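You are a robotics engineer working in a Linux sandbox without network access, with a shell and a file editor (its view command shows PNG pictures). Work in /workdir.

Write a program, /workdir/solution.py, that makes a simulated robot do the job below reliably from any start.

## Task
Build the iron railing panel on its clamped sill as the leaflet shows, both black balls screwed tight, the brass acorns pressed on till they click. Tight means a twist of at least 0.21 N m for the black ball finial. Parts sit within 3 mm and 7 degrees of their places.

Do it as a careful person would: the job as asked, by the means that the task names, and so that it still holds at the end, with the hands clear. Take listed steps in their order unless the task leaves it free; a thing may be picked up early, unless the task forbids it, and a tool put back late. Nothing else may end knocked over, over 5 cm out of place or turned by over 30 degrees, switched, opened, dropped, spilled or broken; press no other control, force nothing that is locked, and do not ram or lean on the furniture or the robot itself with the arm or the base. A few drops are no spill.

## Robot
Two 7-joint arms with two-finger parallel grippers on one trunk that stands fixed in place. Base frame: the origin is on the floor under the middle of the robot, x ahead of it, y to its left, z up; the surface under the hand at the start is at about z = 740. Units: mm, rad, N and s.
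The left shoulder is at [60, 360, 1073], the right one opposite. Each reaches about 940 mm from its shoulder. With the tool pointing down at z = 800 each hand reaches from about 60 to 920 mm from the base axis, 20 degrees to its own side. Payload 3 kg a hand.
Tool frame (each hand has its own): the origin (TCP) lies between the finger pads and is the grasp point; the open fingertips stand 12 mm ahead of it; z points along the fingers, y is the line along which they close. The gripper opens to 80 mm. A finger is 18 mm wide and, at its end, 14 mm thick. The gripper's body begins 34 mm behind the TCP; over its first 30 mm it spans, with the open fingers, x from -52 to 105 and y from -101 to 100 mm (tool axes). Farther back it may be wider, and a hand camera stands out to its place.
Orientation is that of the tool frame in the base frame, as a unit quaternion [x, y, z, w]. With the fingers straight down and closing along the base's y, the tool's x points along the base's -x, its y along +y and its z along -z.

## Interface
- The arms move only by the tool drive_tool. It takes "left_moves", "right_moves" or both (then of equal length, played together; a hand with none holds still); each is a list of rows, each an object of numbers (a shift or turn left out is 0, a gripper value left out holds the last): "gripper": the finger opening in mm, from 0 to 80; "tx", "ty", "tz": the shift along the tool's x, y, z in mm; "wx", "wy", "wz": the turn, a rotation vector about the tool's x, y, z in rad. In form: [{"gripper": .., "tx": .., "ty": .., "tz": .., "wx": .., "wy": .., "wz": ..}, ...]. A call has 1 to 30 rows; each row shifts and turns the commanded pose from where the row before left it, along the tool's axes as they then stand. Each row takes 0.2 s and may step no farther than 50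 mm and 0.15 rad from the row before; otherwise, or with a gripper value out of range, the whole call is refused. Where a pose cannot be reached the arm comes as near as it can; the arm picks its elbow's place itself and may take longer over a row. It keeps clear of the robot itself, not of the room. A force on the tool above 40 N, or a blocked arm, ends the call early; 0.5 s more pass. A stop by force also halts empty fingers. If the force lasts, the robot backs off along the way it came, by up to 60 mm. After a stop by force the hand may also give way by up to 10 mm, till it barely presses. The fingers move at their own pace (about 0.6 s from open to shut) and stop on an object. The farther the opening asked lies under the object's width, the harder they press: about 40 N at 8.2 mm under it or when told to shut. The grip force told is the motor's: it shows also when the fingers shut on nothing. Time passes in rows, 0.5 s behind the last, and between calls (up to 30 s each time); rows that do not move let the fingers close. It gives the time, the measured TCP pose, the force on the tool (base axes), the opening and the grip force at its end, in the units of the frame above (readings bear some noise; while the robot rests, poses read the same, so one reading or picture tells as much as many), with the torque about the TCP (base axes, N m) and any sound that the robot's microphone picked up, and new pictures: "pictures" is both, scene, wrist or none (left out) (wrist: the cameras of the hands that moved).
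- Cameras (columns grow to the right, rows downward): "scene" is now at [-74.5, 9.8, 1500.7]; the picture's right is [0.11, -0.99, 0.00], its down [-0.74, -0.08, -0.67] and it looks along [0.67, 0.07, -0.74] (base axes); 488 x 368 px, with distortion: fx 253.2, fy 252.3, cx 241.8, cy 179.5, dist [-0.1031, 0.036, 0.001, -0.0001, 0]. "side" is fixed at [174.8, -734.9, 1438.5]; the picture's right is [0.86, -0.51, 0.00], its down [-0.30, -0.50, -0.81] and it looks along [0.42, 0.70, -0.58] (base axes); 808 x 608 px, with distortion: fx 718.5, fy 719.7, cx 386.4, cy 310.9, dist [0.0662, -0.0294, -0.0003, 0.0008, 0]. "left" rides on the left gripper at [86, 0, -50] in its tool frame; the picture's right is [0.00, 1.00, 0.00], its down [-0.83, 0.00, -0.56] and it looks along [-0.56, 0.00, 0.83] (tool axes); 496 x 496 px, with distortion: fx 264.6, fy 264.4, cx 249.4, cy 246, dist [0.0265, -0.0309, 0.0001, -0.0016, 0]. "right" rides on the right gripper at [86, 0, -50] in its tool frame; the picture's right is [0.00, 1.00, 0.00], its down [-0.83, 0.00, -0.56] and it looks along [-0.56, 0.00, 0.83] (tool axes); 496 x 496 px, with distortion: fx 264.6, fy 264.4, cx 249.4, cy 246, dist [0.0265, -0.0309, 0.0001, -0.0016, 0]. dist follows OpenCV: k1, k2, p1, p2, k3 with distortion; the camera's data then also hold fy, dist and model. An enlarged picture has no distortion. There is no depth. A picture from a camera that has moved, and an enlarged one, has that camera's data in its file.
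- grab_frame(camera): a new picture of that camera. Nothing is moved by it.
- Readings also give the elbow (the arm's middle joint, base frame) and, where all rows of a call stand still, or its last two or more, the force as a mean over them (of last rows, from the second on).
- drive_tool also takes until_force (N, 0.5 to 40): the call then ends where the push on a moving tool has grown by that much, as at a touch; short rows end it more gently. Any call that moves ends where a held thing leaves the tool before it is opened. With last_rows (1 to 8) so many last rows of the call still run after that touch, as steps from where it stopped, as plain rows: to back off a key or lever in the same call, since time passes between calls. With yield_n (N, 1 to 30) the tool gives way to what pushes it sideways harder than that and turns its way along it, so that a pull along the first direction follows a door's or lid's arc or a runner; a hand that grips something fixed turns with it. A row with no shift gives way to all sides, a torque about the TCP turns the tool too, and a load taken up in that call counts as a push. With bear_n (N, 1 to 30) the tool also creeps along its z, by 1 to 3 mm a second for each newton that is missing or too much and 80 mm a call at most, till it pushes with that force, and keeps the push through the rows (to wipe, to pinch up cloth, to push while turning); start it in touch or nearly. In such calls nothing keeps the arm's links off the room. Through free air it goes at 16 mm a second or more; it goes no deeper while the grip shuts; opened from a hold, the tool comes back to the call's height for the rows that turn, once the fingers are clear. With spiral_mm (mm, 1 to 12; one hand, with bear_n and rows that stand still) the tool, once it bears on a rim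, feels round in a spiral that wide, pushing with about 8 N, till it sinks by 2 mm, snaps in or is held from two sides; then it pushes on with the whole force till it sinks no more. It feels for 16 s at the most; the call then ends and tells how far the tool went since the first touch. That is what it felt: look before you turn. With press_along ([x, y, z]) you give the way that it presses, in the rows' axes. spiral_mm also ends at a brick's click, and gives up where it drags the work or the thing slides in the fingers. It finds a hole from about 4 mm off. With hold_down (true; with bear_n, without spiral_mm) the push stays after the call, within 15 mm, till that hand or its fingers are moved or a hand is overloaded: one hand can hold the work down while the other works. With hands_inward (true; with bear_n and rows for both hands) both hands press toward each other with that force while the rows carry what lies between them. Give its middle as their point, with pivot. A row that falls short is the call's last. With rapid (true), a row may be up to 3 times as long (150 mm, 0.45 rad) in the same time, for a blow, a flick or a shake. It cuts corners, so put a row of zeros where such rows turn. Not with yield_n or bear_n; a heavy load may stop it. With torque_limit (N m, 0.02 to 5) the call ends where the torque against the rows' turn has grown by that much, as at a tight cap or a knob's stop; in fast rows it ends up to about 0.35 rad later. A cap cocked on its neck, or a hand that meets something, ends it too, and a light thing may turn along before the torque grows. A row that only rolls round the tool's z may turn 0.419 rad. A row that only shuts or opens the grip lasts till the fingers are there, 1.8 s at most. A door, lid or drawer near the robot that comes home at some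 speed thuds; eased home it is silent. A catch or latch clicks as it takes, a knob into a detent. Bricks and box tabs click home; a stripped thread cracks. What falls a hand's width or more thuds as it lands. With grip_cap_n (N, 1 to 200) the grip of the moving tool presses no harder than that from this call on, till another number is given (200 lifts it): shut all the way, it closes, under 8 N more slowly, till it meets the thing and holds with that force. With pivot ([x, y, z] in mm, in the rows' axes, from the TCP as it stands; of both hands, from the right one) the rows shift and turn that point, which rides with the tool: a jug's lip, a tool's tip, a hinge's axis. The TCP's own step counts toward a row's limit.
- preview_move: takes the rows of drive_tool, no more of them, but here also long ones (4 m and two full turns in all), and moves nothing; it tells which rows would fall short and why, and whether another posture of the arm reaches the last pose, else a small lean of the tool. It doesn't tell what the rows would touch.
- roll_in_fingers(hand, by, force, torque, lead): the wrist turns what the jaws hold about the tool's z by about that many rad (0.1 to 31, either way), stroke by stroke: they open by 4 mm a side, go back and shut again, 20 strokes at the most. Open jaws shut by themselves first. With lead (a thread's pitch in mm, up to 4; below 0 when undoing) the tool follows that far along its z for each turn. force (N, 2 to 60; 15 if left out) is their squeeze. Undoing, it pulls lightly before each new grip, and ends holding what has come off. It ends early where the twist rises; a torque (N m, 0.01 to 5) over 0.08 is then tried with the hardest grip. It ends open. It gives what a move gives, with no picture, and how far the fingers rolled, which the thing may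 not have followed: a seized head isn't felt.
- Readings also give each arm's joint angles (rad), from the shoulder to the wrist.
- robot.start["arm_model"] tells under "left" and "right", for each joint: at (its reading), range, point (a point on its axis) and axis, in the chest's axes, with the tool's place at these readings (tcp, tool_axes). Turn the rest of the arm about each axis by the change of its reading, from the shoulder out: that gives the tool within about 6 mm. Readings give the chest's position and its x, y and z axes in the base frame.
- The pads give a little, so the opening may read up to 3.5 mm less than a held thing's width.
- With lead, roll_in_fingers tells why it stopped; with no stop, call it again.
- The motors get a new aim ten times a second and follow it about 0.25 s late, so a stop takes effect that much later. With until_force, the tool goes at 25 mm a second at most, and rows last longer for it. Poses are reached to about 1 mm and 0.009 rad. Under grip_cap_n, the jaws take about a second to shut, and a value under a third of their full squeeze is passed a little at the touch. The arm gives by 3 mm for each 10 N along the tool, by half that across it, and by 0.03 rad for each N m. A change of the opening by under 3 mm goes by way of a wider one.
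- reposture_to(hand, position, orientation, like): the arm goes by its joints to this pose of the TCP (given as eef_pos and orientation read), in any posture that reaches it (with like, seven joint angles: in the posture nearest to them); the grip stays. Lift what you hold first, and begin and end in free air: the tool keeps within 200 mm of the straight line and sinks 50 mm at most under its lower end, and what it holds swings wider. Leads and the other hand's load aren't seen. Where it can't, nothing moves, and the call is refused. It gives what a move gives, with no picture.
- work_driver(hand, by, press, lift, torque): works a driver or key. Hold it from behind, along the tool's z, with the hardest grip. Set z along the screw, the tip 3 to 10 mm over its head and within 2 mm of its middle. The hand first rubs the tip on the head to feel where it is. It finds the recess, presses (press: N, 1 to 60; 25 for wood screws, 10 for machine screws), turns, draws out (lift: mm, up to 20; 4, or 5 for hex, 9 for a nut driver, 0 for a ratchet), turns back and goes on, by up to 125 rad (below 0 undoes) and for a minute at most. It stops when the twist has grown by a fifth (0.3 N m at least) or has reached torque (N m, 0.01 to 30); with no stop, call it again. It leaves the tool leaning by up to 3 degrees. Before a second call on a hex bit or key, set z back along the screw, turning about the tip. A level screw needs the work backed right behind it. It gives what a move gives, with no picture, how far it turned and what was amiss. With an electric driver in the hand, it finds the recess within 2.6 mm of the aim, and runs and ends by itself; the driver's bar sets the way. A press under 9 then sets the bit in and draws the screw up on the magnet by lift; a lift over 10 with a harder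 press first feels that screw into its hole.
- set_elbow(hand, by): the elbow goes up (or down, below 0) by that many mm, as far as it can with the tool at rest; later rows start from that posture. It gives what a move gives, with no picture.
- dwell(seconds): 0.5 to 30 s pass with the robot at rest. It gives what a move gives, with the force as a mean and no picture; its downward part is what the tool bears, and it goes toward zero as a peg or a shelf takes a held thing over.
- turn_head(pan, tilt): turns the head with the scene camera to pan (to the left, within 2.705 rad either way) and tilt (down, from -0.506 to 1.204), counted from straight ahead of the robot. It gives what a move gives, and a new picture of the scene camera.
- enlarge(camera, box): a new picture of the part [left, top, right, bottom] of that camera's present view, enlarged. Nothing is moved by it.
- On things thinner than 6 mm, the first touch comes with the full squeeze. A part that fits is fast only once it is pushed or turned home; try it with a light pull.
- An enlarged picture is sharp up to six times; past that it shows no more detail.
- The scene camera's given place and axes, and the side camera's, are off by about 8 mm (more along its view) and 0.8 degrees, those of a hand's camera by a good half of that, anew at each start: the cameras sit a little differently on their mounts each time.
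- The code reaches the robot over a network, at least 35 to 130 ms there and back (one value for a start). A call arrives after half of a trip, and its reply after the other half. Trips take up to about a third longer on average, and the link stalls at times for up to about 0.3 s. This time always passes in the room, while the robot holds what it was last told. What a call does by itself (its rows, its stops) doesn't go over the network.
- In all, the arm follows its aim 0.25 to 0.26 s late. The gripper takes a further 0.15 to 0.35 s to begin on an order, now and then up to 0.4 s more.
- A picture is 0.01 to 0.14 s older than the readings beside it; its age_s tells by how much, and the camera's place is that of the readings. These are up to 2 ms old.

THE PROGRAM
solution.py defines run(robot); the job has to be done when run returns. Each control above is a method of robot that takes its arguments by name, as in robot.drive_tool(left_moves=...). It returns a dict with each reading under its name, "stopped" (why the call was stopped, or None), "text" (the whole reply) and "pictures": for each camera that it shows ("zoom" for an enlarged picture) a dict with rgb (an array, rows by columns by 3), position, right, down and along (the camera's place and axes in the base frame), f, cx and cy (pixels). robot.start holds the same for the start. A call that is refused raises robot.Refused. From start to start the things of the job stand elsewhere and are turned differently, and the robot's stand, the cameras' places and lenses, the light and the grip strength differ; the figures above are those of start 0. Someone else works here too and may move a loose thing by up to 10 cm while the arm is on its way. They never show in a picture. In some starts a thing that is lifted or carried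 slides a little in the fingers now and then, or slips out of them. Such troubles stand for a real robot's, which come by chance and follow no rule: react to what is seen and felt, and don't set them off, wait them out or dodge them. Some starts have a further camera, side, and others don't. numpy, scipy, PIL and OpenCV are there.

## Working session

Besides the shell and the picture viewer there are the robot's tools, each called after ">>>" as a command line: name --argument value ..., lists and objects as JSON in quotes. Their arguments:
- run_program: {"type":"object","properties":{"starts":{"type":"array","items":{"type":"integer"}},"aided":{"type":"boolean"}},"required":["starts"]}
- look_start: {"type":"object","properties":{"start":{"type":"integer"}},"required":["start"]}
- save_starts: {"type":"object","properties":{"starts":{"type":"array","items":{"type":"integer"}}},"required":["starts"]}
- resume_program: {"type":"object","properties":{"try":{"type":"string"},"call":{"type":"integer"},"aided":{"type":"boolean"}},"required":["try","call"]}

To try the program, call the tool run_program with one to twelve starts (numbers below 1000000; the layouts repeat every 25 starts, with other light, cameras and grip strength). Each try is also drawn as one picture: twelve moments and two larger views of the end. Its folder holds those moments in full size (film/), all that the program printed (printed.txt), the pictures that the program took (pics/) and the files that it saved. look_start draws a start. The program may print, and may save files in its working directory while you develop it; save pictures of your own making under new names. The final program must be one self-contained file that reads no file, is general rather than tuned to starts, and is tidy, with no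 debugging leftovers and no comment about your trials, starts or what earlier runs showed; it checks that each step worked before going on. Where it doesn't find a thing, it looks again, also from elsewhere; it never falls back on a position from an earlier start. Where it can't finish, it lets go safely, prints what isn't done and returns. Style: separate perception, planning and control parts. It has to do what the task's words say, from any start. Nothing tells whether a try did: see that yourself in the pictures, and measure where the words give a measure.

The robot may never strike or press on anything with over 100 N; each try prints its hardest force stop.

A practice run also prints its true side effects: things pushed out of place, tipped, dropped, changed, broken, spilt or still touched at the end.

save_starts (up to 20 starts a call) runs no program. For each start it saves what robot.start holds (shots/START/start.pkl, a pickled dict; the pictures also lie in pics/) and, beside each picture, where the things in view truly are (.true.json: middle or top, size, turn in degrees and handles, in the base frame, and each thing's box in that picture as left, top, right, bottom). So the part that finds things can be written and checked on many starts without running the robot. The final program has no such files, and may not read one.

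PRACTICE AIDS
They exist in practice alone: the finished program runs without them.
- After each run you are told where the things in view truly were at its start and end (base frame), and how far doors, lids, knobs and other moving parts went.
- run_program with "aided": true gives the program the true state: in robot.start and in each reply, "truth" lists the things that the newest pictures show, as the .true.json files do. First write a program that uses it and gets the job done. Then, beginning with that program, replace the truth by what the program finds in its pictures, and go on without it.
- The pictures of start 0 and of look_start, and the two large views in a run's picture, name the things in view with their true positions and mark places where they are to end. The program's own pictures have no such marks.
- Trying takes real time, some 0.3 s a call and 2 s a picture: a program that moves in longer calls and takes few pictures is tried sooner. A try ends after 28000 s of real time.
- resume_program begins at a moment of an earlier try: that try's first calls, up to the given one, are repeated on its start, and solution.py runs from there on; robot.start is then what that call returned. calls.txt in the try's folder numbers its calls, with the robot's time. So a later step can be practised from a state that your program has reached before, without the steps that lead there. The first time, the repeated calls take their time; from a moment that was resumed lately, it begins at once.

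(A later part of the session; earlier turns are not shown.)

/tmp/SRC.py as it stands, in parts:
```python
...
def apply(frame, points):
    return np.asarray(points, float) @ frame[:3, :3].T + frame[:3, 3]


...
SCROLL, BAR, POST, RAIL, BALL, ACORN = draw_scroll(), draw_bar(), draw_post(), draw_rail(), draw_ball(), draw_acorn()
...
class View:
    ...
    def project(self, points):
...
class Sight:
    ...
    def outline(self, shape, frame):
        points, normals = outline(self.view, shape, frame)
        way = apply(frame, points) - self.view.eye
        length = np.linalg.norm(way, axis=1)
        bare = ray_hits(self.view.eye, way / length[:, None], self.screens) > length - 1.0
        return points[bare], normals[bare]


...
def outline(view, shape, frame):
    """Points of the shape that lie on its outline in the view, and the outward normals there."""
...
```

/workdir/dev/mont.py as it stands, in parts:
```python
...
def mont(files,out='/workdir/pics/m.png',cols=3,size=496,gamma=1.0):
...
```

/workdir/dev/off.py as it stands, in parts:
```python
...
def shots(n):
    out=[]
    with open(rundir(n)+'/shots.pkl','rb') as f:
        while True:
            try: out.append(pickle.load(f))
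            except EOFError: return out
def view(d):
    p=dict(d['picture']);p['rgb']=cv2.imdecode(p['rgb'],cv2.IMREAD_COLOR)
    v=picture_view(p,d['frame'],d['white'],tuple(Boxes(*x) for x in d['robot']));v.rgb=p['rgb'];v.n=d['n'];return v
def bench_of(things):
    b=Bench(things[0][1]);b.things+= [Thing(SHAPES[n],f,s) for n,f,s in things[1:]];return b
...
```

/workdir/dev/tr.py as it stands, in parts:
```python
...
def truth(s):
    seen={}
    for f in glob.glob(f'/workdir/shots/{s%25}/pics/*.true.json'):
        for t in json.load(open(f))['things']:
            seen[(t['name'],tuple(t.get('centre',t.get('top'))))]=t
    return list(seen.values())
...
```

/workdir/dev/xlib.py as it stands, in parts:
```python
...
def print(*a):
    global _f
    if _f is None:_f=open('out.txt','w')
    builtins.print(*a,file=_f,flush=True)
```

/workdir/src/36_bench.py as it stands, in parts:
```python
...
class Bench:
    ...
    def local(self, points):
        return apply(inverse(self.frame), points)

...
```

```bash
cd /workdir; cat src/60_eyes.py src/70_setup.py
```

```text
OVERVIEW_SPOTS = ((-70, -390), (130, -390), (130, -60), (-70, -30), (-70, 60), (130, 60), (130, 400), (-70, 400))


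class Eyes:
    """Aims the cameras and turns their pictures into views."""

    def __init__(self, rig, mover):
        self.rig, self.mover, self.arms = rig, mover, rig.arms
        self.lenses = {name: picture_view(picture, np.eye(4)) for name, picture in rig.robot.start["pictures"].items()}
        self.mounts = {side: np.eye(4) for side in SIDES}
        self.offsets = {side: [] for side in SIDES}
        self.whites = {}
        self.level = 740.0

    def offset(self, side):
        """By how much the places told with a hand's pictures lie off its readings."""
        return np.mean(self.offsets[side], axis=0) if self.offsets[side] else np.zeros(3)

    def camera(self, side, tool=None):
        return (self.arms[side].tool if tool is None else tool) @ CAMERA_MOUNT @ self.mounts[side]

    def robot_boxes(self, side=None):
        """The robot's boxes and the dark ones among them, as a camera of this hand is to mask them."""
        solid, dark = [], [Boxes.spanning([ROBOT_PLATE])]
        for name, arm in self.arms.items():
            pads = [(-9.5, 9.5, s * (arm.gap / 2 - 1), s * (arm.gap / 2 + 9), -6.5, 12.8) for s in (-1, 1)]
            if name == side:
                solid.append(Boxes.joined([finger_boxes(arm.gap), Boxes.spanning([(-24, 24, -104, 104, -100, -33)])])
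                             .placed(arm.tool))
            else:
                solid.append(self.mover.planner.body(name, with_load=False))
                pads += [(-53, -20, -18, 18, -83, -44), (70, 110, -15, 15, -80, -43), (20, 80, -8, 8, -98, -62)]
            dark.append(Boxes.spanning(pads).placed(arm.tool))
        return Boxes.joined(solid), Boxes.joined(dark)

    def view_of(self, name, picture, frame):
        view = picture_view(picture, frame, robot=self.robot_boxes(name))
        grid = np.stack(np.meshgrid(np.arange(4, view.width, 8), np.arange(4, view.height, 8)), axis=-1).reshape(-1, 2)
        rays = view.rays(grid)
        points = view.eye + rays * ((view.eye[2] - self.level) / np.maximum(-rays[:, 2], 1e-3))[:, None]
        bench = self.mover.bench
        if bench is None:
            bare = (np.abs(points[:, :2] - (550, 0)) < (200, 450)).all(axis=1)
        else:
            things = Boxes.joined([bench.thing_boxes().grown(8), view.robot[0]])
            bare = (bench.inside(points) > 10) & (ray_hits(view.eye, rays, things) > 1e5)
        white = table_colour(view.image[grid[bare, 1], grid[bare, 0]])
        if white is not None:
            self.whites.setdefault(name, []).append(white)
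        if name not in self.whites:
            raise Trouble(f"the {name} camera does not show the table")
        view.image /= np.median(self.whites[name], axis=0).astype(np.float32)
        return view

    def scene(self, pan=None, tilt=None):
        reply = (self.rig.call("grab_frame", camera="scene") if pan is None
                 else self.rig.call("turn_head", pan=pan, tilt=tilt))
        picture = reply["pictures"]["scene"]
        return self.view_of("scene", picture, picture_frame(picture))

    def take(self, side, point=None, half=None):
        """A view by this hand's camera, enlarged to `half` mm round the point."""
        arm = self.arms[side]
        for each in self.arms.values():
            each.settle()
        lens = self.lenses[side]
        lens.frame = self.camera(side)
        size = lens.width if point is None else int(np.clip(2 * half * lens.scale(point), 90, lens.width))
        if size > 0.85 * lens.width:
            reply = self.rig.call("grab_frame", camera=side)
        else:
            left, top = np.clip(lens.project(point) - size / 2, 0, (lens.width - size, lens.height - size)).astype(int)
            reply = self.rig.call("enlarge", camera=side, box=[int(left), int(top), int(left + size), int(top + size)])
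        picture = next(iter(reply["pictures"].values()))
        told = picture_frame(picture)
        self.offsets[side].append((told @ inverse(CAMERA_MOUNT))[:3, 3] - arm.tool[:3, 3])
        given = shifted(told, -self.offset(side))
        arm.seen_at = given @ inverse(CAMERA_MOUNT)
        view = self.view_of(side, picture, given @ self.mounts[side])
        view.told = told
        return view

    def viewpoint(self, point, distance, heading, lean):
        """The tool pose whose camera looks at the point, leaning from straight down toward the heading."""
        axes = rotation(EZ * heading) @ rotation(EY * (CAMERA_TILT - lean)) @ tool_down(0)
        return pose(point - axes @ (CAMERA_MOUNT[:3, 3] + distance * CAMERA_MOUNT[:3, 2]), axes)


class Lookout:
    """Takes the hands' cameras to where they can find and measure the parts."""

    def __init__(self, mover, eyes):
        self.mover, self.eyes, self.arms = mover, eyes, mover.arms

    @property
    def bench(self):
        return self.mover.bench

    def free_sides(self, point):
        """The empty hands, the nearer one first."""
        return sorted((side for side, arm in self.arms.items() if arm.part is None),
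                      key=lambda side: np.linalg.norm(point - self.arms[side].limb.chain.points[1]))

    def overview(self, point, sides=None):
        """A wide view down on this point of the table, as a list that is empty if no hand gets there."""
        options = [(abs(lean - 0.1) * 3 + abs(heading) + (distance - 380) / 60,
                    [self.eyes.viewpoint(point, distance, heading, lean)], None)
                   for lean in (0.1, 0.3, 0.5, -0.1) for heading in (0, 0.6, -0.6) for distance in (380, 440)]
        for side in sides or self.free_sides(point):
            self.arms[side].open_wide()
            plan = self.mover.planner.choose(side, options, self.mover.surroundings(), keep=2)
            if plan is not None:
                self.mover.go(side, plan)
                return [self.eyes.take(side, point, 270)]
        return []

    def clearness(self, eye, thing, screens, backdrops):
        """How much of the thing an eye would see, and against a ground of another colour."""
        way = thing.points[::max(1, len(thing.shape.points) // 24)] - eye
        if thing.shape in (BAR, POST):
            way = apply(thing.frame, [(0, 0, z) for z in range(-20, 150, 10)]) - eye
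        length = np.linalg.norm(way, axis=1)
        rays = way / length[:, None]
        ground = eye + rays * ((eye[2] - self.bench.level) / np.maximum(-rays[:, 2], 1e-3))[:, None]
        clean = (ray_hits(eye, rays, backdrops) > 1e5) & (self.bench.inside(ground) > 0)
        return float(np.mean((ray_hits(eye, rays, screens) > length - 6) * (0.3 + 0.7 * clean)))

    def close_up(self, thing, earlier=(), beside=None):
        """A close view of the thing from another direction than the earlier views, as a list of one or none.

        With `beside`, the boxes that the other arm needs for its work, that arm is not disturbed."""
        point, reach = thing.middle, thing.shape.reach
        others = self.bench.present([thing])
        backdrops = Boxes.joined(t.boxes() for t in others if t.shape.colour == thing.shape.colour)
        screens = Boxes.joined([t.boxes() for t in others] + ([beside] if beside else []))
        obstacles = Boxes.joined([self.mover.surroundings()] + ([beside.grown(8)] if beside else []))
        nearest = max(150.0, 1.45 * reach)
        options = []
        for heading, lean in itertools.product(np.arange(-6, 6) * np.pi / 6, (0.9, 1.1, 0.6) if beside else (0.35, 0.65)):
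            for farther in (0, 50, 120):
                tool = self.eyes.viewpoint(point, nearest + farther, heading, lean)
                eye = apply(tool, CAMERA_MOUNT[:3, 3])
                alike = max((np.cos(angle_between(point - eye, point - view.eye)) ** 2 for view in earlier), default=0)
                options.append((5 * (1 - self.clearness(eye, thing, screens, backdrops)) + 3 * alike ** 2
                                + farther / 100 + 0.15 * abs(heading), [tool], None))
        for side in self.free_sides(point):
            self.arms[side].open_wide()
            plan = self.mover.planner.choose(side, options, obstacles)
            if plan is not None and self.mover.try_go(side, plan, first=beside is None):
                return [self.eyes.take(side, point, reach + 22)]
        return []

    def inspect(self, part):
        """Measures a part from close by; it counts as missing if it is not there."""
        views, fit = [], Fit(part.frame, 0.0, 0.0)
        for count in range(3):
            views += self.close_up(part, views)
            if count:
                fit = self.bench.polish(part, views)
                if fit.good(0.8, 0.3) and (part.shape is not RAIL or count > 1):
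                    break
        log('inspect', part.shape.name, [v.n for v in views], '%.2f %.2f' % (fit.seen, fit.match), self.bench.local(apply(fit.frame, part.shape.middle)), apart(fit.frame, part.frame))
        part.state = "missing"
        if not fit.good(0.72):
            again = self.bench.search(part.shape, views, part.middle, 30, part.shape.rests)
            log('  again %.2f %.2f' % (again.seen, again.match), self.bench.local(apply(again.frame, part.shape.middle)))
            fit = again if again.match > fit.match + 0.03 else fit
        if fit.good(0.55):
            part.frame, part.views, part.state = fit.frame, views, "loose"
        else:
            self.bench.mistakes.append((part.shape, part.middle))
        return part.state == "loose"

    def still_there(self, part, side):
        """Checks by one more picture that the part lies as it was measured, and refines its pose."""
        view = self.eyes.take(side, part.middle, part.shape.reach + 22)
        fit = self.bench.refine(part, [view], 3.0, 0.05)
        distance = np.linalg.norm(apply(fit.frame, part.shape.middle) - part.middle)
        log('still there', part.shape.name, view.n, '%.2f %.2f' % (fit.seen, fit.match), '%.1f' % distance)
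        if fit.seen > 0.15 and (fit.match < 0.5 or distance > 3):
            return False
        part.views.append(view)
        part.frame = self.bench.refine(part, part.views, 2.0, 0.05).frame
        return True

    def take_stock(self, views):
        """Notes which loose parts these views no longer show in their places, and looks for all that miss."""
        for part in [thing for thing in self.bench.things if thing.state == "loose"]:
            fit = judge(part.shape, part.frame, self.bench.sights_of(part, views))
            if fit.seen > 0.2 and fit.match < 0.45:
                log('gone', part.shape.name, self.bench.local(part.middle), fit.seen, fit.match)
                part.state = "missing"
        self.bench.locate(views)

    def survey(self, near=None):
        """Looks for the missing parts, first round a point and then over the whole table."""
        spots = [self.bench.point(x, y) for x, y in OVERVIEW_SPOTS]
        views = []
        if near is not None:
            x, y, _ = self.bench.local(near)
            for ahead, aside in ((-30, -70), (70, 70)):
                views += self.overview(self.bench.point(np.clip(x + ahead, -110, 200), np.clip(y + aside, -450, 450)))
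            self.take_stock(views)
        if near is None or any(thing.state == "missing" for thing in self.bench.things):
            for spot in spots:
                views += self.overview(spot)
            self.take_stock(views)

    def measure_held(self, arm, beside):
        """Measures how the part sits in the fingers, with this hand's camera and the other one."""
        part = arm.part
        part.frame = arm.tool @ inverse(arm.grasp.hold)
        views = [self.eyes.take(arm.side, part.middle, part.shape.reach + 18)]
        tool = arm.seen_at
        views += self.close_up(part, views, beside)
        arm.check(None)
        sights = self.bench.sights_of(part, views)
        freedom = freedom_of((4, 1, 4), (0.04, 0.12, 0.04), tool[:3, :3])
        start = tool @ inverse(arm.grasp.hold)
        fit = fit_outline(part.shape, start, sights, freedom, 4.0)
        for slide, swivel in itertools.product((0, 8), (0.15, -0.15, 0.35, -0.35, 0)):
            if not fit.good(0.75):
                moved = shifted(turned_about(start, tool[:3, 3], swivel * tool[:3, 1]), -EZ * slide)
                fit = max(fit, fit_outline(part.shape, moved, sights, freedom, 6.0), key=lambda each: each.match)
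        log('held', part.shape.name, [v.n for v in views], '%.2f %.2f' % (fit.seen, fit.match), 'slide', tool[:3, :3].T @ (apply(fit.frame, arm.grasp.hold[:3, 3]) - tool[:3, 3]), 'turn', tool[:3, :3].T @ turn_vector(fit.frame[:3, :3] @ start[:3, :3].T) * 1000)
        if fit.good(0.5):
            arm.grasp.hold = inverse(fit.frame) @ tool
        return fit.good(0.5)
# ======================================================================
# The job: finding the bench and the parts
# ======================================================================

class Setup:
    """Finds the bench, sets the hand cameras true on the sill's holes, and takes the overview."""

    def __init__(self, mover, eyes, lookout):
        self.mover, self.eyes, self.lookout, self.arms = mover, eyes, lookout, mover.arms

    def clear_view(self):
        for side, arm in self.arms.items():
            rise = 1070 - arm.tool[2, 3]
            if rise > 0:
                arm.check(arm.glide(shifted(arm.aim, EZ * rise)))
        for side in SIDES:
            self.mover.park(side)

    def find_bench(self):
        centre = np.array([550.0, 0.0, self.eyes.level])
        for pan, tilt in ((None, None), (0.0, 0.85), (0.35, 0.85), (-0.35, 0.85)):
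            view = self.eyes.scene(pan, tilt)
            score, sill = find_sill(view, centre, (480, 600), np.arange(-1.56, 1.57, 0.06), 4.0)
            if score > 0.45:
                score, sill = find_sill(view, sill[:3, 3], 260, heading_of(sill) + np.arange(-0.08, 0.09, 0.01), 2.0)
                bench = Bench(sill)
                for shape, spot, half in ((LEAFLET, (270, 0), 200), (RACK, (0, 350), 150)):
                    headings = heading_of(sill) + np.arange(-0.6, 0.61, 0.05)
                    found = bench.candidates(shape, [view], bench.point(*spot), half, shape.rests, headings)
                    log(shape.name, [(s, bench.local(f[:3, 3]), heading_of(f)) for s, f in found])
                    if found and found[0][0] > 0.12:
                        bench.things.append(Thing(shape, found[0][1], "fixed"))
                if len(bench.things) == 3:
                    return bench
        raise Trouble("the sill, the leaflet and the rack were not all found")

    def guard_unseen(self, bench):
        """Keeps the arms over what may lie on the table, and off the roughly known tall things."""
        rack, leaflet = bench.of(RACK, "fixed")[0], bench.of(LEAFLET, "fixed")[0]
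        self.mover.unseen = Boxes.joined([Boxes.spanning([(*BENCH_TOP, 0, 70)]).placed(bench.frame),
                                          Boxes.spanning([(-70, 70, -80, 80, 0, 190, 10)]).placed(rack.frame),
                                          leaflet.boxes().grown(25)])

    def shoot_sill(self, side, sill, stations):
        shots = []
        centre = apply(sill, (0, 0, SILL_HEIGHT))
        outward = 1 if side == "right" else -1
        for heading, lean, distance in stations:
            options = [(abs(turn) + 2 * abs(tip) + farther / 60,
                        [self.eyes.viewpoint(centre, distance + farther, outward * (heading + turn), lean + tip)], None)
                       for turn in (0, -0.3, -0.6) for tip in (0, -0.2, 0.2) for farther in (0, 40, 80)]
            plan = self.mover.planner.choose(side, options, self.mover.surroundings(), keep=2)
            if plan is not None:
                self.mover.go(side, plan)
                shots.append(self.eyes.take(side, centre, 175 if distance < 300 else 250))
        return shots

    def calibrate_hand(self, side, bench):
        views = self.shoot_sill(side, bench.frame, [(0, 0.1, 340)])
        if not views:
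            raise Trouble(f"the {side} hand cannot look at the sill")
        score, sill = find_sill(views[0], bench.frame[:3, 3], (110, 290),
                                heading_of(bench.frame) + np.arange(-0.06, 0.061, 0.01), 1.2)
        log('sill', side, score, sill[:3, 3], heading_of(sill))
        if score < 0.45:
            raise Trouble(f"the {side} camera does not show the sill")
        for stations in ([(0, 0.7, 210), (1.3, 0.55, 250), (2.3, 0.3, 220)],
                         [(-0.5, 0.4, 260), (0.7, 0.2, 220), (1.8, 0.6, 280)]):
            views += self.shoot_sill(side, sill, stations)
            result = calibrate([(view, shifted(view.told, -self.eyes.offset(side))) for view in views], sill)
            log('calibration', side, result and (result[0][:3, 3], turn_vector(result[0][:3, :3]) * 1000, result[1][:3, 3], heading_of(result[1]) * 1000, result[2]))
            if result is not None and result[2] < 0.3:
                self.eyes.mounts[side] = result[0]
                return result[1]
        raise Trouble(f"the {side} camera could not be set true on the sill's holes")

    def place_fixtures(self, bench, views):
        for thing in bench.things[1:]:
            fit = bench.refine(thing, views, 25.0)
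            log(thing.shape.name, bench.local(fit.frame[:3, 3]), heading_of(fit.frame), fit.seen, fit.match)
            if fit.good(0.3, 0.02):
                thing.frame = fit.frame
        for shape, spot in ((BLOCK, (20, -335)), (BATTEN, (-140, -110)), (BATTEN, (-140, 110))):
            for _, frame in bench.candidates(shape, views, bench.point(*spot), 50, shape.rests, [heading_of(bench.frame)]):
                fit = bench.refine(Thing(shape, frame, "fixed"), views, 4.0, 0.02)
                log(shape.name, bench.local(fit.frame[:3, 3]), heading_of(fit.frame), fit.seen, fit.match)
                if fit.good(0.35):
                    bench.things.append(Thing(shape, fit.frame, "fixed"))

    def place_parts(self, bench, views):
        rack = bench.of(RACK, "fixed")[0].frame
        uprights = [Thing(shape, rack @ pose(socket)) for shape, socket in RACK_SOCKETS]
        bench.things += uprights + [Thing(shape, np.eye(4), "missing") for shape in KIT]
        for part in uprights:
            part.frame = bench.refine(part, views, 3.0, 0.02).frame
        self.lookout.take_stock(views)

    def run(self):
        self.clear_view()
        bench = self.mover.bench = self.find_bench()
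        self.guard_unseen(bench)
        rough, sills, views = bench.frame, [], []
        for side in ("right", "left"):
            sills.append(self.calibrate_hand(side, bench))
            bench.sill.frame = sills[-1]
            for x, y in sorted(OVERVIEW_SPOTS, key=lambda spot: abs(spot[1])):
                if (y > 0) == (side == "left"):
                    views += self.lookout.overview(bench.point(x, y), [side])
            self.mover.park(side)
        if apart(*sills)[0] > 3:
            raise Trouble("the two hands do not agree on the sill's place")
        bench.sill.frame = between(*sills, 0.5)
        for thing in bench.things[1:]:
            thing.frame = shifted(thing.frame, bench.frame[:3, 3] - rough[:3, 3])
        self.eyes.level = bench.level
        self.place_fixtures(bench, views)
        self.place_parts(bench, views)
        self.mover.unseen = Boxes.spanning([])
        return bench
```

```bash
cd /workdir; cat src/75_hands.py src/80_job.py; for f in dbg e6 off t4 t6 tr; do echo "#### $f"; cat dev/$f.py; done
```

```text
# ======================================================================
# The job: taking, putting down and fitting a part
# ======================================================================

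class Hands:
    """The hands' work on one part at a time."""

    def __init__(self, mover, lookout, transfers):
        self.mover, self.lookout, self.transfers = mover, lookout, transfers
        self.arms, self.bench = mover.arms, mover.bench

    def take(self, part, transfer):
        """Grips the part and lifts it into free air."""
        arm, grasp = self.arms[transfer.side], transfer.grasp
        self.mover.go(arm.side, transfer.taking)
        if not self.lookout.still_there(part, arm.side):
            part.views = []
            raise Trouble(f"the {part.shape.name} is no longer where it was")
        part.views = []
        tool = part.frame @ grasp.hold
        height = transfer.taking.tools[0][2, 3] - tool[2, 3]
        arm.set_fingers(min(80.0, grasp.width + 2 * transfer.play))
        arm.check(arm.glide(shifted(tool, EZ * height)))
        short = arm.lower(tool, 5.0, beyond=0.0, step=5.0)
        if short < 2.5:
            arm.set_fingers(0)
        log('grip', part.shape.name, arm.side, 'short %.1f gap %.1f of %.1f' % (short, arm.gap, grasp.width), arm.force, 'lean %.2f' % lean_of(tool))
        if short >= 2.5 or not -4.0 < arm.gap - grasp.width < (2.5 if grasp.square else 5.0) and (grasp.square or arm.gap < 6):
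            arm.set_fingers(min(80.0, grasp.width + 2 * transfer.play))
            arm.rise(height - short)
            raise Trouble(f"the fingers did not close on the {part.shape.name} as they should")
        arm.part, arm.held_gap, part.state = part, arm.gap, "held"
        arm.grasp = Grasp(self.centred(inverse(part.frame) @ arm.tool, grasp.hold), grasp.width, square=grasp.square)
        arm.note_load()
        arm.check(arm.rise(height))

    @staticmethod
    def centred(hold, planned):
        """The hold once the pads have drawn the part into the middle between them and turned it flat."""
        offset = inverse(planned) @ hold
        return nudged(planned, np.r_[offset[:3, 3] * (1, 0, 1), turn_vector(offset[:3, :3]) * (0, 1, 0)])

    def bring(self, arm, berths):
        """Carries the held part over one of the berths; returns the plan and that berth, or None."""
        landing = self.transfers.landing(arm.side, arm.part, arm.grasp, berths)
        if landing is not None:
            self.mover.go(arm.side, landing[0])
        return landing

    def work_space(self, arm, plan):
        """The boxes that the arm needs on its way down."""
        low = arm.limb.chain.solve(plan.tools[-1], arm.limb.joints)[0][0]
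        return self.mover.planner.body(arm.side, np.linspace(arm.limb.joints, low, 3), with_load=False)

    def line_up(self, arm, berths):
        """Brings the held part over a berth and measures it there; returns the plan and the berth."""
        for _ in range(3):
            landing = self.bring(arm, berths)
            if landing is None:
                break
            plan, berth = landing
            before = arm.grasp.hold
            if not self.lookout.measure_held(arm, self.work_space(arm, plan)):
                raise Trouble(f"the {arm.part.shape.name} could not be made out in the fingers")
            arm.note_load()
            distance, angle = apart(before, arm.grasp.hold)
            if distance < 2.5 and angle < 0.06:
                goal = berth.frame @ arm.grasp.hold
                arm.check(arm.glide(shifted(goal, EZ * (plan.tools[0][2, 3] - plan.tools[1][2, 3]))))
                return landing
        raise Trouble(f"the {arm.part.shape.name} cannot be put in as it is held")

    def let_go(self, arm, plan, frame, state):
        """Opens the fingers round the part, which is to stay in this pose, and rises into free air."""
        part = arm.part
        arm.set_fingers(min(80.0, arm.grasp.width + 2 * plan.tag))
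        part.frame, part.state, part.views = frame, state, []
        arm.part = None
        arm.note_load()
        arm.check(arm.rise(plan.tools[0][2, 3] - arm.aim[2, 3]))

    def set_down(self, arm, berths):
        """Lays the held part on the table."""
        landing = self.bring(arm, berths)
        if landing is None:
            raise Trouble(f"there is no place to lay the {arm.part.shape.name} down")
        plan, berth = landing
        short = arm.lower(plan.tools[1], 3.0, beyond=4.0, step=3.0)
        log('set down', arm.part.shape.name, self.bench.local(berth.frame[:3, 3]), 'short %.1f' % short)
        self.let_go(arm, plan, berth.frame, "loose")

    def feel_in(self, arm, force, spiral):
        arm.drive([{}, {}], bear_n=force, spiral_mm=spiral, press_along=(-arm.tool[2, :3]).tolist())
        arm.aim = arm.tool
        arm.check(None)

    def insert(self, arm, berths):
        """Puts the held part's tenon into a hole; returns the berth."""
        for _ in range(3):
            plan, berth = self.line_up(arm, berths)
            goal = berth.frame @ arm.grasp.hold
            short = arm.lower(goal, 8.0, step=3.0)
            log('insert', arm.part.shape.name, self.bench.local(berth.frame[:3, 3]), 'short %.1f' % short, arm.force, 'lean %.2f' % lean_of(goal))
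            if 2.0 < short < TENON + 3:
                self.feel_in(arm, 12.0, 5.0)
                short = arm.tool[2, 3] - goal[2, 3]
                log('  spiral short %.1f' % short, arm.force, arm.tool[:3, 3] - goal[:3, 3])
            if short <= 2.0:
                self.let_go(arm, plan, berth.frame, "fitted" if berth.kind == "seat" else "loose")
                return berth
            arm.check(arm.rise(plan.tools[0][2, 3] - arm.aim[2, 3]))
        raise Trouble(f"the {arm.part.shape.name} did not go into its hole")
# ======================================================================
# The job: the leaflet's steps
# ======================================================================

@dataclass(eq=False)
class Seat:
    """A part's place in the panel, and the part once it is there."""
    shape: Shape
    frame: np.ndarray
    part: Thing = None

    def berths(self):
        turns = np.arange(0, 2 * np.pi - 1e-3, self.shape.period or np.pi / 8)
        frames = [self.frame @ turned(EZ * turn) for turn in turns]
        if self.shape is RAIL:
            frames += [frame @ turned(EY * np.pi) for frame in frames]
        return [Berth("seat", frame, seat=self) for frame in frames]


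def panel_seats(sill):
    """The seats in the leaflet's order."""
    top = SILL_HEIGHT + SHOULDER
    steps = ((SCROLL, (-3, -1, 1, 3), SILL_HEIGHT), (BAR, (-2, 0, 2), SILL_HEIGHT), (POST, (-4, 4), SILL_HEIGHT),
             (RAIL, (0,), top + RAIL_THICKNESS / 2), (BALL, (-4, 4), top + RAIL_THICKNESS),
             (ACORN, (-2, 0, 2), top + RAIL_THICKNESS))
    return [Seat(shape, sill @ pose((0, HOLE_PITCH * hole, height))) for shape, holes, height in steps for hole in holes]


class Job:
    """Builds the panel step by step."""

    def __init__(self, robot):
        self.rig = Rig(robot)
        self.arms = self.rig.arms
        self.mover = Mover(self.rig)
        self.eyes = Eyes(self.rig, self.mover)
        self.lookout = Lookout(self.mover, self.eyes)
        self.bench = self.transfers = self.hands = None
        self.seats = []

    def set_up(self, bench):
        self.bench = bench
        self.transfers = Transfers(self.mover.planner, bench)
        self.hands = Hands(self.mover, self.lookout, self.transfers)
        self.seats = panel_seats(bench.frame)

    def open_berths(self, shape):
        return [berth for seat in self.seats if seat.shape is shape and seat.part is None for berth in seat.berths()]

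    def onward(self, part, frame=None):
        """The transfer that can take the part to its seat once the steps before its own are done, or None."""
        first = min(k for k, seat in enumerate(self.seats) if seat.shape is part.shape)
        due = [seat for seat in self.seats[:first] if seat.part is None]
        gone = [thing for thing in self.bench.things if thing.state == "loose" and any(seat.shape is thing.shape for seat in due)]
        return self.transfers.find(part, self.open_berths(part.shape), frame,
                                   ahead=[Thing(seat.shape, seat.frame) for seat in due], skip=gone)

    def resting_berths(self, part, spots, usual):
        shape = part.shape
        rests = shape.rests[:1] if usual else shape.rests
        flips = [np.eye(4)] + ([turned(EZ * np.pi)] if shape is SCROLL else [turned(EY * np.pi)] if shape is RAIL else [])
        if shape in (BAR, POST):
            flips = [turned(EZ * k * np.pi / 2) for k in range(4)]
        if shape in (BALL, ACORN):
            flips = [turned(EZ * k * np.pi / 4) for k in range(8)]
        return [Berth("table", spot.frame @ rest @ flip, spot.cost + 1.5 * angle_between(rest[2, :3], shape.rests[0][2, :3]))
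                for spot in spots for rest in rests for flip in flips]

    def socket_berths(self, part):
        if part.shape not in (SCROLL, BAR, POST):
            return []
        return [Berth("socket", block.frame @ pose(socket, rotation(EZ * k * np.pi / 2)), 1.0)
                for block in self.bench.of(BLOCK, "fixed") for socket in BLOCK_SOCKETS for k in range(4)
                if part.shape.boxes.placed(block.frame @ pose(socket)).gaps(self.bench.thing_boxes([part, block])).min() > 8]

    def way_round(self, part):
        """A transfer to a place from which the part can go to its seat, or else to an easier place."""
        fallback = None
        for spots in self.transfers.table_berths(part) if part.shape not in (BAR, POST) else ():
            berths = self.resting_berths(part, spots, usual=True)
            for _ in range(3):
                transfer = self.transfers.find(part, berths)
                if transfer is None:
                    break
                if self.onward(part, transfer.berth.frame):
                    return transfer
                fallback = fallback or transfer
                berths = [berth for berth in berths if angle_between(berth.frame[:3, 2], transfer.berth.frame[:3, 2]) > 0.8]
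        transfer = self.transfers.find(part, self.socket_berths(part)) or fallback
        for spots in self.transfers.table_berths(part) if transfer is None else ():
            transfer = transfer or self.transfers.find(part, self.resting_berths(part, spots, usual=False))
        return transfer

    def carry_out(self, part, transfer):
        log('transfer', part.shape.name, self.bench.local(part.middle), '->', transfer.berth.kind, self.bench.local(transfer.berth.frame[:3, 3]), transfer.side, 'width', transfer.grasp.width, 'cost %.2f' % transfer.cost, 'leans %.2f %.2f' % (lean_of(part.frame @ transfer.grasp.hold), lean_of(transfer.berth.frame @ transfer.grasp.hold)))
        self.hands.take(part, transfer)
        arm = self.arms[transfer.side]
        if transfer.berth.kind == "table":
            self.hands.set_down(arm, [transfer.berth])
        elif transfer.berth.kind == "socket":
            self.hands.insert(arm, self.socket_berths(part))
        else:
            berth = self.fit(arm, self.open_berths(part.shape))
            berth.seat.part = part

    def fit(self, arm, berths):
        return self.hands.insert(arm, berths)

    def measured(self, part):
        if not part.views and not self.lookout.inspect(part):
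            self.lookout.survey(part.middle)
            return False
        return True

    def advance(self, shape):
        """Brings one part of this shape one move nearer to its seat."""
        parts = self.bench.of(shape, "loose")
        if not parts:
            self.lookout.survey()
            return
        for plan in (self.onward, self.way_round):
            for part in sorted(parts, key=lambda part: abs(self.bench.local(part.middle)[0])):
                if not self.measured(part):
                    return
                transfer = plan(part)
                if transfer is not None:
                    self.carry_out(part, transfer)
                    return
        raise Trouble(f"no {shape.name} can be taken hold of")

    def make_room(self):
        """Moves the parts that the panel, once it stands, would keep the hands from."""
        for shape in (RAIL, BALL, ACORN):
            for part in self.bench.of(shape, "loose"):
                if self.onward(part) is None:
                    transfer = self.way_round(part) if self.measured(part) else None
                    if transfer is not None:
                        self.carry_out(part, transfer)
                        self.measured(part)

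    def build(self, shapes):
        for shape in shapes:
            for _ in range(14):
                if not self.open_berths(shape):
                    break
                self.advance(shape)
#### dbg

# ---- development logging ----
import builtins, pickle, time
_f = open('out.txt', 'w')
_t0 = time.time()
def log(*a):
    np.set_printoptions(precision=2, suppress=True, linewidth=170)
    builtins.print(*a, file=_f, flush=True)
_call = Rig.call
_cf = open('trace.txt', 'w')
_n = [0]
def _traced(self, control, **k):
    t = time.time(); _n[0] += 1
    try:
        r = _call(self, control, **k)
    except Exception as e:
        builtins.print(_n[0], control, 'REFUSED', e, file=_cf, flush=True); raise
    h = k.get('hand') or ('left' if 'left_moves' in k else 'right' if 'right_moves' in k else None)
    s = {a: (len(b) if a.endswith('moves') and len(b) > 1 else ([{x: round(y, 3) for x, y in b[0].items() if abs(y) > 1e-4 or x == 'gripper'}] if a.endswith('moves') else b)) for a, b in k.items() if a not in ('like', 'orientation', 'position')}
    extra = [l for l in r['text'].split('\n') if not l.startswith(('left_', 'right_', 'time_s', 'chest', 'head', 'left joints', 'right joints', 'taken', 'truth'))]
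    if h: extra += [r.get(h + x) for x in ('_eef_pos', '_wrist_force', '_finger_gap', '_finger_force')]
    builtins.print(_n[0], '%.0f/%.1f' % (time.time() - _t0, time.time() - t), r.get('time_s'), control, s, extra, file=_cf, flush=True)
    return r
Rig.call = _traced
_shots = []
_view_of = Eyes.view_of
def _keep(self, name, picture, frame):
    v = _view_of(self, name, picture, frame)
    b = self.mover.bench
    pk = lambda B: (B.centre, B.axes, B.half, B.radius)
    d = dict(n=len(_shots), call=_n[0], name=name, picture=picture, frame=frame, white=np.median(self.whites[name], axis=0), last_white=self.whites[name][-1],
             robot=[pk(x) for x in v.robot], tools={s: a.tool for s, a in self.arms.items()}, gaps={s: a.gap for s, a in self.arms.items()},
             joints={s: a.limb.joints for s, a in self.arms.items()},
             things=b and [(t.shape.name, t.frame, t.state) for t in b.things], truth=self.rig.readings.get('truth'))
    d['picture'] = {k: (cv2.imencode('.png', x)[1] if k == 'rgb' else x) for k, x in picture.items()}
    v.n = len(_shots); _shots.append(1)
    with open('shots.pkl', 'ab') as f: pickle.dump(d, f)
    return v
Eyes.view_of = _keep
#### e6
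def save_state(job,name='state.pkl'):
    b=job.bench
    pickle.dump(dict(things=[(t.shape.name,t.frame,t.state) for t in b.things],mounts=job.eyes.mounts,offsets=job.eyes.offsets,whites=job.eyes.whites,call=_n[0]),open(name,'wb'))
def run(robot):
    import traceback
    try:
        job=Job(robot)
        job.set_up(Setup(job.mover,job.eyes,job.lookout).run());save_state(job,'setup.pkl')
        job.make_room();log('room made',_n[0])
        job.build((SCROLL,BAR,POST));log('built',_n[0]);save_state(job)
    except Exception: log(traceback.format_exc())
    log('time',time.time()-_t0,time.process_time())
#### off
import glob,pickle,sys,time,types
sys.path.insert(0,'/workdir/dev')
exec(compile('\n\n'.join(open(f).read() for f in sorted(glob.glob('/workdir/src/[0-9]*.py'))),'SRC','exec'),globals())
open('/tmp/SRC.py','w').write('\n\n'.join(open(f).read() for f in sorted(glob.glob('/workdir/src/[0-9]*.py'))))
import tr
from mont import mont
from PIL import Image
np.set_printoptions(precision=2,suppress=True,linewidth=170)
log=print
SHAPES={s.name:s for s in (SCROLL,BAR,POST,RAIL,BALL,ACORN,LEAFLET,RACK,BLOCK,BATTEN,SILL)}
def rundir(n): return glob.glob(f'/workdir/runs/{n:03d}_*')[0] if isinstance(n,int) else '/workdir/runs/%03d_start%d'%n
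def shots(n):
    out=[]
    with open(rundir(n)+'/shots.pkl','rb') as f:
        while True:
            try: out.append(pickle.load(f))
            except EOFError: return out
def view(d):
    p=dict(d['picture']);p['rgb']=cv2.imdecode(p['rgb'],cv2.IMREAD_COLOR)
    v=picture_view(p,d['frame'],d['white'],tuple(Boxes(*x) for x in d['robot']));v.rgb=p['rgb'];v.n=d['n'];return v
def bench_of(things):
    b=Bench(things[0][1]);b.things+= [Thing(SHAPES[n],f,s) for n,f,s in things[1:]];return b
def show(v,things=(),sight=None,k=1):
    im=(np.clip(v.image*(.72,.62,.48),0,1)**.75*255).astype('uint8')
    if sight is not None: im[~sight.open]=(im[~sight.open]*.5+(0,0,90)).astype('uint8')
    im=cv2.resize(im,None,fx=k,fy=k,interpolation=cv2.INTER_CUBIC)
    for t in things:
        p,_=outline(v,t.shape,t.frame)
        if len(p):
            for u in (v.project(apply(t.frame,p))+.5)*k-.5:
                if 0<=u[0]<im.shape[1]-1 and 0<=u[1]<im.shape[0]-1: im[int(round(u[1])),int(round(u[0]))]=(0,255,0)
    return im
#### t4
from off import *
NAMES={'heart scroll':SCROLL,'punched top rail':RAIL,'black ball finial':BALL,'brass acorn finial':ACORN,'twisted bar':BAR,'plain end post':POST}
def err(th,T):
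    c=[t for t in T if NAMES.get(t['name']) is th.shape];t=min(c,key=lambda t:np.linalg.norm(t['centre']-th.middle))
    return th.middle-t['centre'],round(np.degrees(np.arccos(np.clip(th.frame[2,2],-1,1)))),t['tilt']
if __name__=='__main__':
  for st in map(int,sys.argv[1:]):
    key=(8,st);S=shots(key);U=pickle.load(open(rundir(key)+'/setup.pkl','rb'))
    b=bench_of(pickle.load(open(f'/tmp/b{st}.pkl','rb')));V=[view(S[k]) for k in U['views']]
    T=tr.truth(st);t0=time.time()
    for sh in (RAIL,SCROLL,BALL,ACORN):
        for spot in b.stains(sh.colour,V)[:1 if sh is RAIL else 8]:
            f=b.search(sh,V,spot,170 if sh is RAIL else 40,sh.rests[:1])
            if f and f.match<.75: 
                m=f.match;f=b.search(sh,V,spot,170 if sh is RAIL else 40,sh.rests[1:]) or f;print('  first',m)
            if f:
                th=Thing(sh,f.frame);print(sh.name,b.local(spot)[:2].round(),'%.2f %.2f'%(f.seen,f.match),*err(th,T),'%.1f'%(time.time()-t0))
                if f.match>.7:b.things.append(th)
    mont([show(v,b.things) for v in V],cols=3)
#### t6
from off import *
from t4 import err
class Fake:
    Refused=ValueError
def offline_job(st,key=None):
    key=key or (8,st);S=shots(key);U=pickle.load(open(rundir(key)+'/setup.pkl','rb'))
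    r=Fake();r.start=tr.start(st%25);job=Job(r)
    for side,a in job.arms.items(): a.limb.joints=S[0]['joints'][side];a.limb.tool=S[0]['tools'][side]
    b=job.mover.bench=bench_of(U['things']);job.mover.unseen=Boxes.spanning([])
    if 'views' in U:
        V=[view(S[k]) for k in U['views']]
        su=Setup(job.mover,job.eyes,job.lookout);su.place_fixtures(b,V);su.place_parts(b,V)
    job.set_up(b);return job
if __name__=='__main__':
  for st in map(int,sys.argv[1:]):
    t0=time.time();job=offline_job(st);b=job.bench;T=tr.truth(st);print('setup',time.time()-t0)
    for p in b.things:
        if p.state=='missing':print('MISSING',p.shape.name)
        if p.state!='loose':continue
        t0=time.time();t=job.onward(p);t1=time.time()
        w=t or job.way_round(p)
        print(p.shape.name,b.local(p.middle).round(),*err(p,T),'%.1f %.1f'%(t1-t0,time.time()-t1),w and (w.side,w.berth.kind,b.local(w.berth.frame[:3,3]).round().tolist(),w.grasp.width,w.play,round(w.cost,2),round(lean_of(p.frame@w.grasp.hold),2),round(lean_of(w.berth.frame@w.grasp.hold),2)))
#### tr
import json,glob,pickle,numpy as np
def truth(s):
    seen={}
    for f in glob.glob(f'/workdir/shots/{s%25}/pics/*.true.json'):
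        for t in json.load(open(f))['things']:
            seen[(t['name'],tuple(t.get('centre',t.get('top'))))]=t
    return list(seen.values())
def sill(s):
    b=np.mean([t['centre'] for t in truth(s) if t['name']=='plain end post'],0)
    return np.array([b[0]+60,b[1]-300])
def start(s): return pickle.load(open(f'/workdir/shots/{s}/start.pkl','rb'))
```

```bash
cd /workdir; cat runs/009_start18/out.txt; ls runs/009_start18; cat dev/mont.py; cat dev/t8.py
```

```text
leaflet [(0.30074456334114075, array([194.,  52.,   0.]), 0.6000000000000024)]
rack [(0.5807134509086609, array([-14.56, 331.81,   0.  ]), 1.8457457784393227e-15)]
sill right 0.830966591835022 [560.  119.2 740. ] 1.304512053934559e-15
calibration right (array([-1.17,  2.28,  4.09]), array([-4.82,  8.27, -0.89]), array([565.08, 119.74, 740.41]), 6.132082971270422, 0.15219229621570557)
sill left 0.8208961486816406 [566.28 118.54 740.41] 0.006132082971270435
calibration left (array([ 0.41, -0.84, -9.79]), array([-0.44,  0.03,  6.68]), array([565.  , 119.6 , 740.29]), 1.6893050338739903, 0.0881149633759209)
leaflet [190.78  52.04   0.  ] 0.6438602273487384 0.11799163179916318 0.09190141074558901
rack [-10.74 332.91   0.  ] 0.0001770382043067015 0.43878087230688384 0.6353524074686172
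block [  19.73 -335.09    0.  ] 0.00447842769028853 0.533751962323391 0.7988370931371666
batten [-139.02 -111.35    0.  ] 0.004260981532707237 1.0 0.9114731375856276
batten [-141.    112.35    0.  ] 0.0034526670257655815 1.0 0.8767539671668264
  found? rail [-89.18  42.42   3.27] 0.35 0.96
  found? ball [140.5  313.86  19.  ] 0.37 0.87
  found? acorn [-152.23  -26.73   21.3 ] 1.00 0.98
  found? acorn [-178.88 -484.94   21.3 ] 1.00 0.93
  found? acorn [ -91.5  -317.67   21.3 ] 1.00 0.85
  found? scroll [ 142.8  -481.45    7.5 ] 1.00 0.93
  found? scroll [ 165.93 -294.2     7.05] 0.61 0.92
  found? scroll [ -80.54 -455.01    7.72] 0.99 0.90
  found? scroll [ 100.55 -118.15    9.04] 0.58 0.87
inspect rail [17, 18, 19] 0.96 0.98 [-89.33  42.81   3.25] (0.4108109852002125, 0.0789301648416999)
inspect ball [20, 21, 22] 1.00 0.79 [141.22 313.78  19.  ] (0.7342832765059155, 0.036313118501212334)
transfer ball [141.22 313.78  19.  ] -> table [160. 375.   0.] left width 27 cost 2.91 leans 0.52 0.52
still there ball 23 1.00 0.70 0.5
grip ball left short 1.0 gap 28.3 of 27.0 [-0.6  0.9  0.1] lean 0.52
set down ball [160. 375.   0.] short 0.0
inspect ball [24, 25] 1.00 0.84 [159.83 374.93  19.  ] (0.18050142134848518, 0.004645226810758266)
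room made 106
inspect scroll [26, 27, 28] 1.00 0.74 [ -81.2  -454.45    7.71] (1.0379468665314162, 0.039695067067869856)
transfer scroll [ -81.2  -454.45    7.71] -> seat [   0.  -112.5   28. ] right width 52 cost 3.19 leans 0.79 0.79
still there scroll 29 1.00 0.77 2.9
grip scroll right short -0.3 gap 51.8 of 52.0 [ 0.7 -0.3 -0.3] lean 0.79
held scroll [30, 31] 0.71 0.74 slide [ 0.17 -0.42  0.29] turn [20.12  7.7  25.81]
insert scroll [   0.  -112.5   28. ] short 0.5 [-0.9  0.8  7.5] lean 0.79
inspect scroll [32, 33, 34] 1.00 0.75 [ 100.58 -119.11    7.71] (2.419451879004917, 0.03492101850173696)
transfer scroll [ 100.58 -119.11    7.71] -> seat [  0.  112.5  28. ] right width 52 cost 3.68 leans 0.78 0.79
still there scroll 35 1.00 0.80 3.0
Traceback (most recent call last):
  File "solution.py", line 2380, in run
    job.build((SCROLL,BAR,POST));log('built',_n[0]);save_state(job)
    ~~~~~~~~~^^^^^^^^^^^^^^^^^^^
  File "solution.py", line 2329, in build
    self.advance(shape)
    ~~~~~~~~~~~~^^^^^^^
  File "solution.py", line 2310, in advance
    self.carry_out(part, transfer)
    ~~~~~~~~~~~~~~^^^^^^^^^^^^^^^^
  File "solution.py", line 2279, in carry_out
    self.hands.take(part, transfer)
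    ~~~~~~~~~~~~~~~^^^^^^^^^^^^^^^^
  File "solution.py", line 2087, in take
    raise Trouble(f"the {part.shape.name} is no longer where it was")
<run_path>.Trouble: the scroll is no longer where it was

time 302.62375831604004 42.023908574
calls.txt
film
film.png
out.txt
pics
printed.txt
setup.pkl
shots.pkl
solution.py
trace.txt
import sys,glob,numpy as np
from PIL import Image, ImageDraw
def mont(files,out='/workdir/pics/m.png',cols=3,size=496,gamma=1.0):
    n=len(files);rows=(n+cols-1)//cols
    W=Image.new('RGB',(cols*size,rows*size))
    for i,f in enumerate(files):
        im=Image.open(f).convert('RGB') if isinstance(f,str) else Image.fromarray(f)
        if gamma!=1: im=Image.fromarray((255*(np.array(im)/255.)**gamma).astype('uint8'))
        k=size/max(im.size); im=im.resize((int(im.size[0]*k),int(im.size[1]*k)),Image.LANCZOS)
        ImageDraw.Draw(im).text((3,3),f.split('/')[-1] if isinstance(f,str) else str(i),fill='yellow')
        W.paste(im,((i%cols)*size,(i//cols)*size))
    W.save(out)
if __name__=='__main__':
    mont(sys.argv[4:],cols=int(sys.argv[1]),size=int(sys.argv[2]),gamma=float(sys.argv[3]))
from t6 import *
import off
off.log=lambda *a:0
job=offline_job(18);b=job.bench;X=job.transfers
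p=b.of(RAIL,'loose')[0]
obs=b.obstacles([p])
print(len(X.takes(RAIL,p.frame,obs)))
for spots in X.table_berths(p,8):
    B=job.resting_berths(p,spots,True)
    print(b.local(spots[0].frame[:3,3]),heading_of(spots[0].frame),spots[0].cost,len(X.landings(RAIL,X.takes(RAIL,p.frame,obs),B,obs)),X.find(p,B) is not None)
print([ (t.shape.name,b.local(t.middle).round().tolist()) for t in b.things])
for p in b.of(SCROLL,'loose'):
    obs=b.obstacles([p]);tk=X.takes(SCROLL,p.frame,obs)
    L=X.landings(SCROLL,tk,job.open_berths(SCROLL),obs)
    print(b.local(p.middle),p.frame[:3,2],len(tk),len(L))
    seen=set()
    for c,(_,g,play),berth,let in L:
        k=(g.family,round(berth.frame[0,0]))
        if k in seen: continue
        seen.add(k)
        r=[(X.shaft(s,SCROLL,p.frame,g,play,obs),X.shaft(s,SCROLL,berth.frame,g,let,obs)) for s in SIDES]
        print('   %.2f'%c,g.width,'%.2f %.2f'%(lean_of(p.frame@g.hold),lean_of(berth.frame@g.hold)),(berth.frame@g.hold)[:3,2],'cam',(berth.frame@g.hold)[2,0].round(1),[[x and round(float(x.cost),1) for x in y] for y in r])
```

View /workdir/start0/pics/000_side.png

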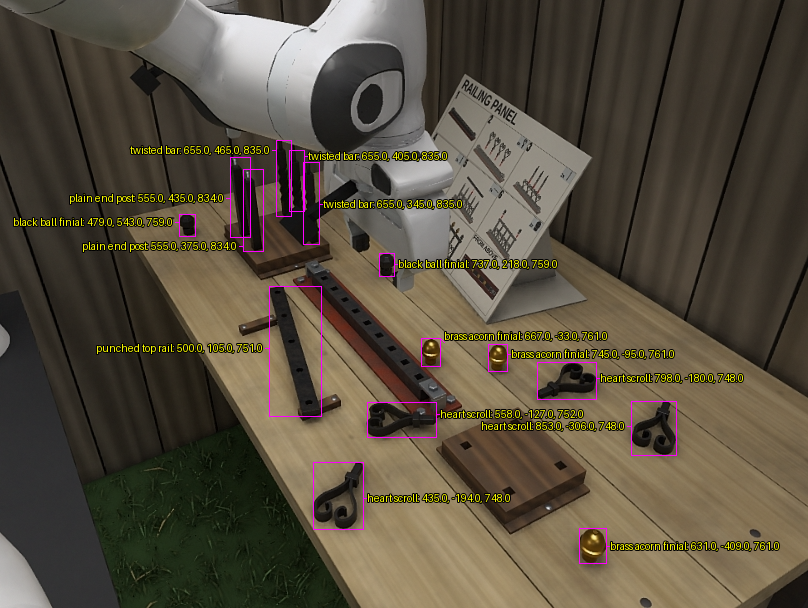

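```bash
cd /workdir/dev; cat > t9.py <<'EOF'
from off import *
key=(9,18);S=shots(key)
ims=[]
for ns,near in (((26,27,28),(-81,-454)),((32,33,34),(100,-119))):
    b=bench_of(S[ns[-1]+1]['things']);V=[view(S[k]) for k in ns]
    p=min([t for t in b.things if t.shape is SCROLL],key=lambda t:np.linalg.norm(b.local(t.middle)[:2]-near))
    print(p.frame,V[0].width)
    for v in V:
        im=(np.clip(v.image*(1.6,1.45,1.2),0,1)**.6*255).astype('uint8')
        pts,_=outline(v,p.shape,p.frame)
        for u in v.project(apply(p.frame,pts)):
            im[int(round(u[1])),int(round(u[0]))]=(0,255,0)
        ims.append(im)
mont(ims,cols=3,size=640)
print([ (t['name'],t['centre']) for t in tr.truth(18) if 'ball' in t['name']])
EOF
python3 t9.py
```

```text
[[  -0.      0.56    0.83  465.37]
 [   0.      0.83   -0.56 -321.29]
 [  -1.     -0.     -0.    748.1 ]
 [   0.      0.      0.      1.  ]] 496
[[ -0.     0.96   0.28 659.16]
 [ -0.01   0.28  -0.96  24.45]
 [ -1.    -0.01   0.01 747.88]
 [  0.     0.     0.     1.  ]] 496
[('black ball finial', [634.0, 207.0, 759.0]), ('black ball finial', [705.0, 434.0, 759.0])]
```

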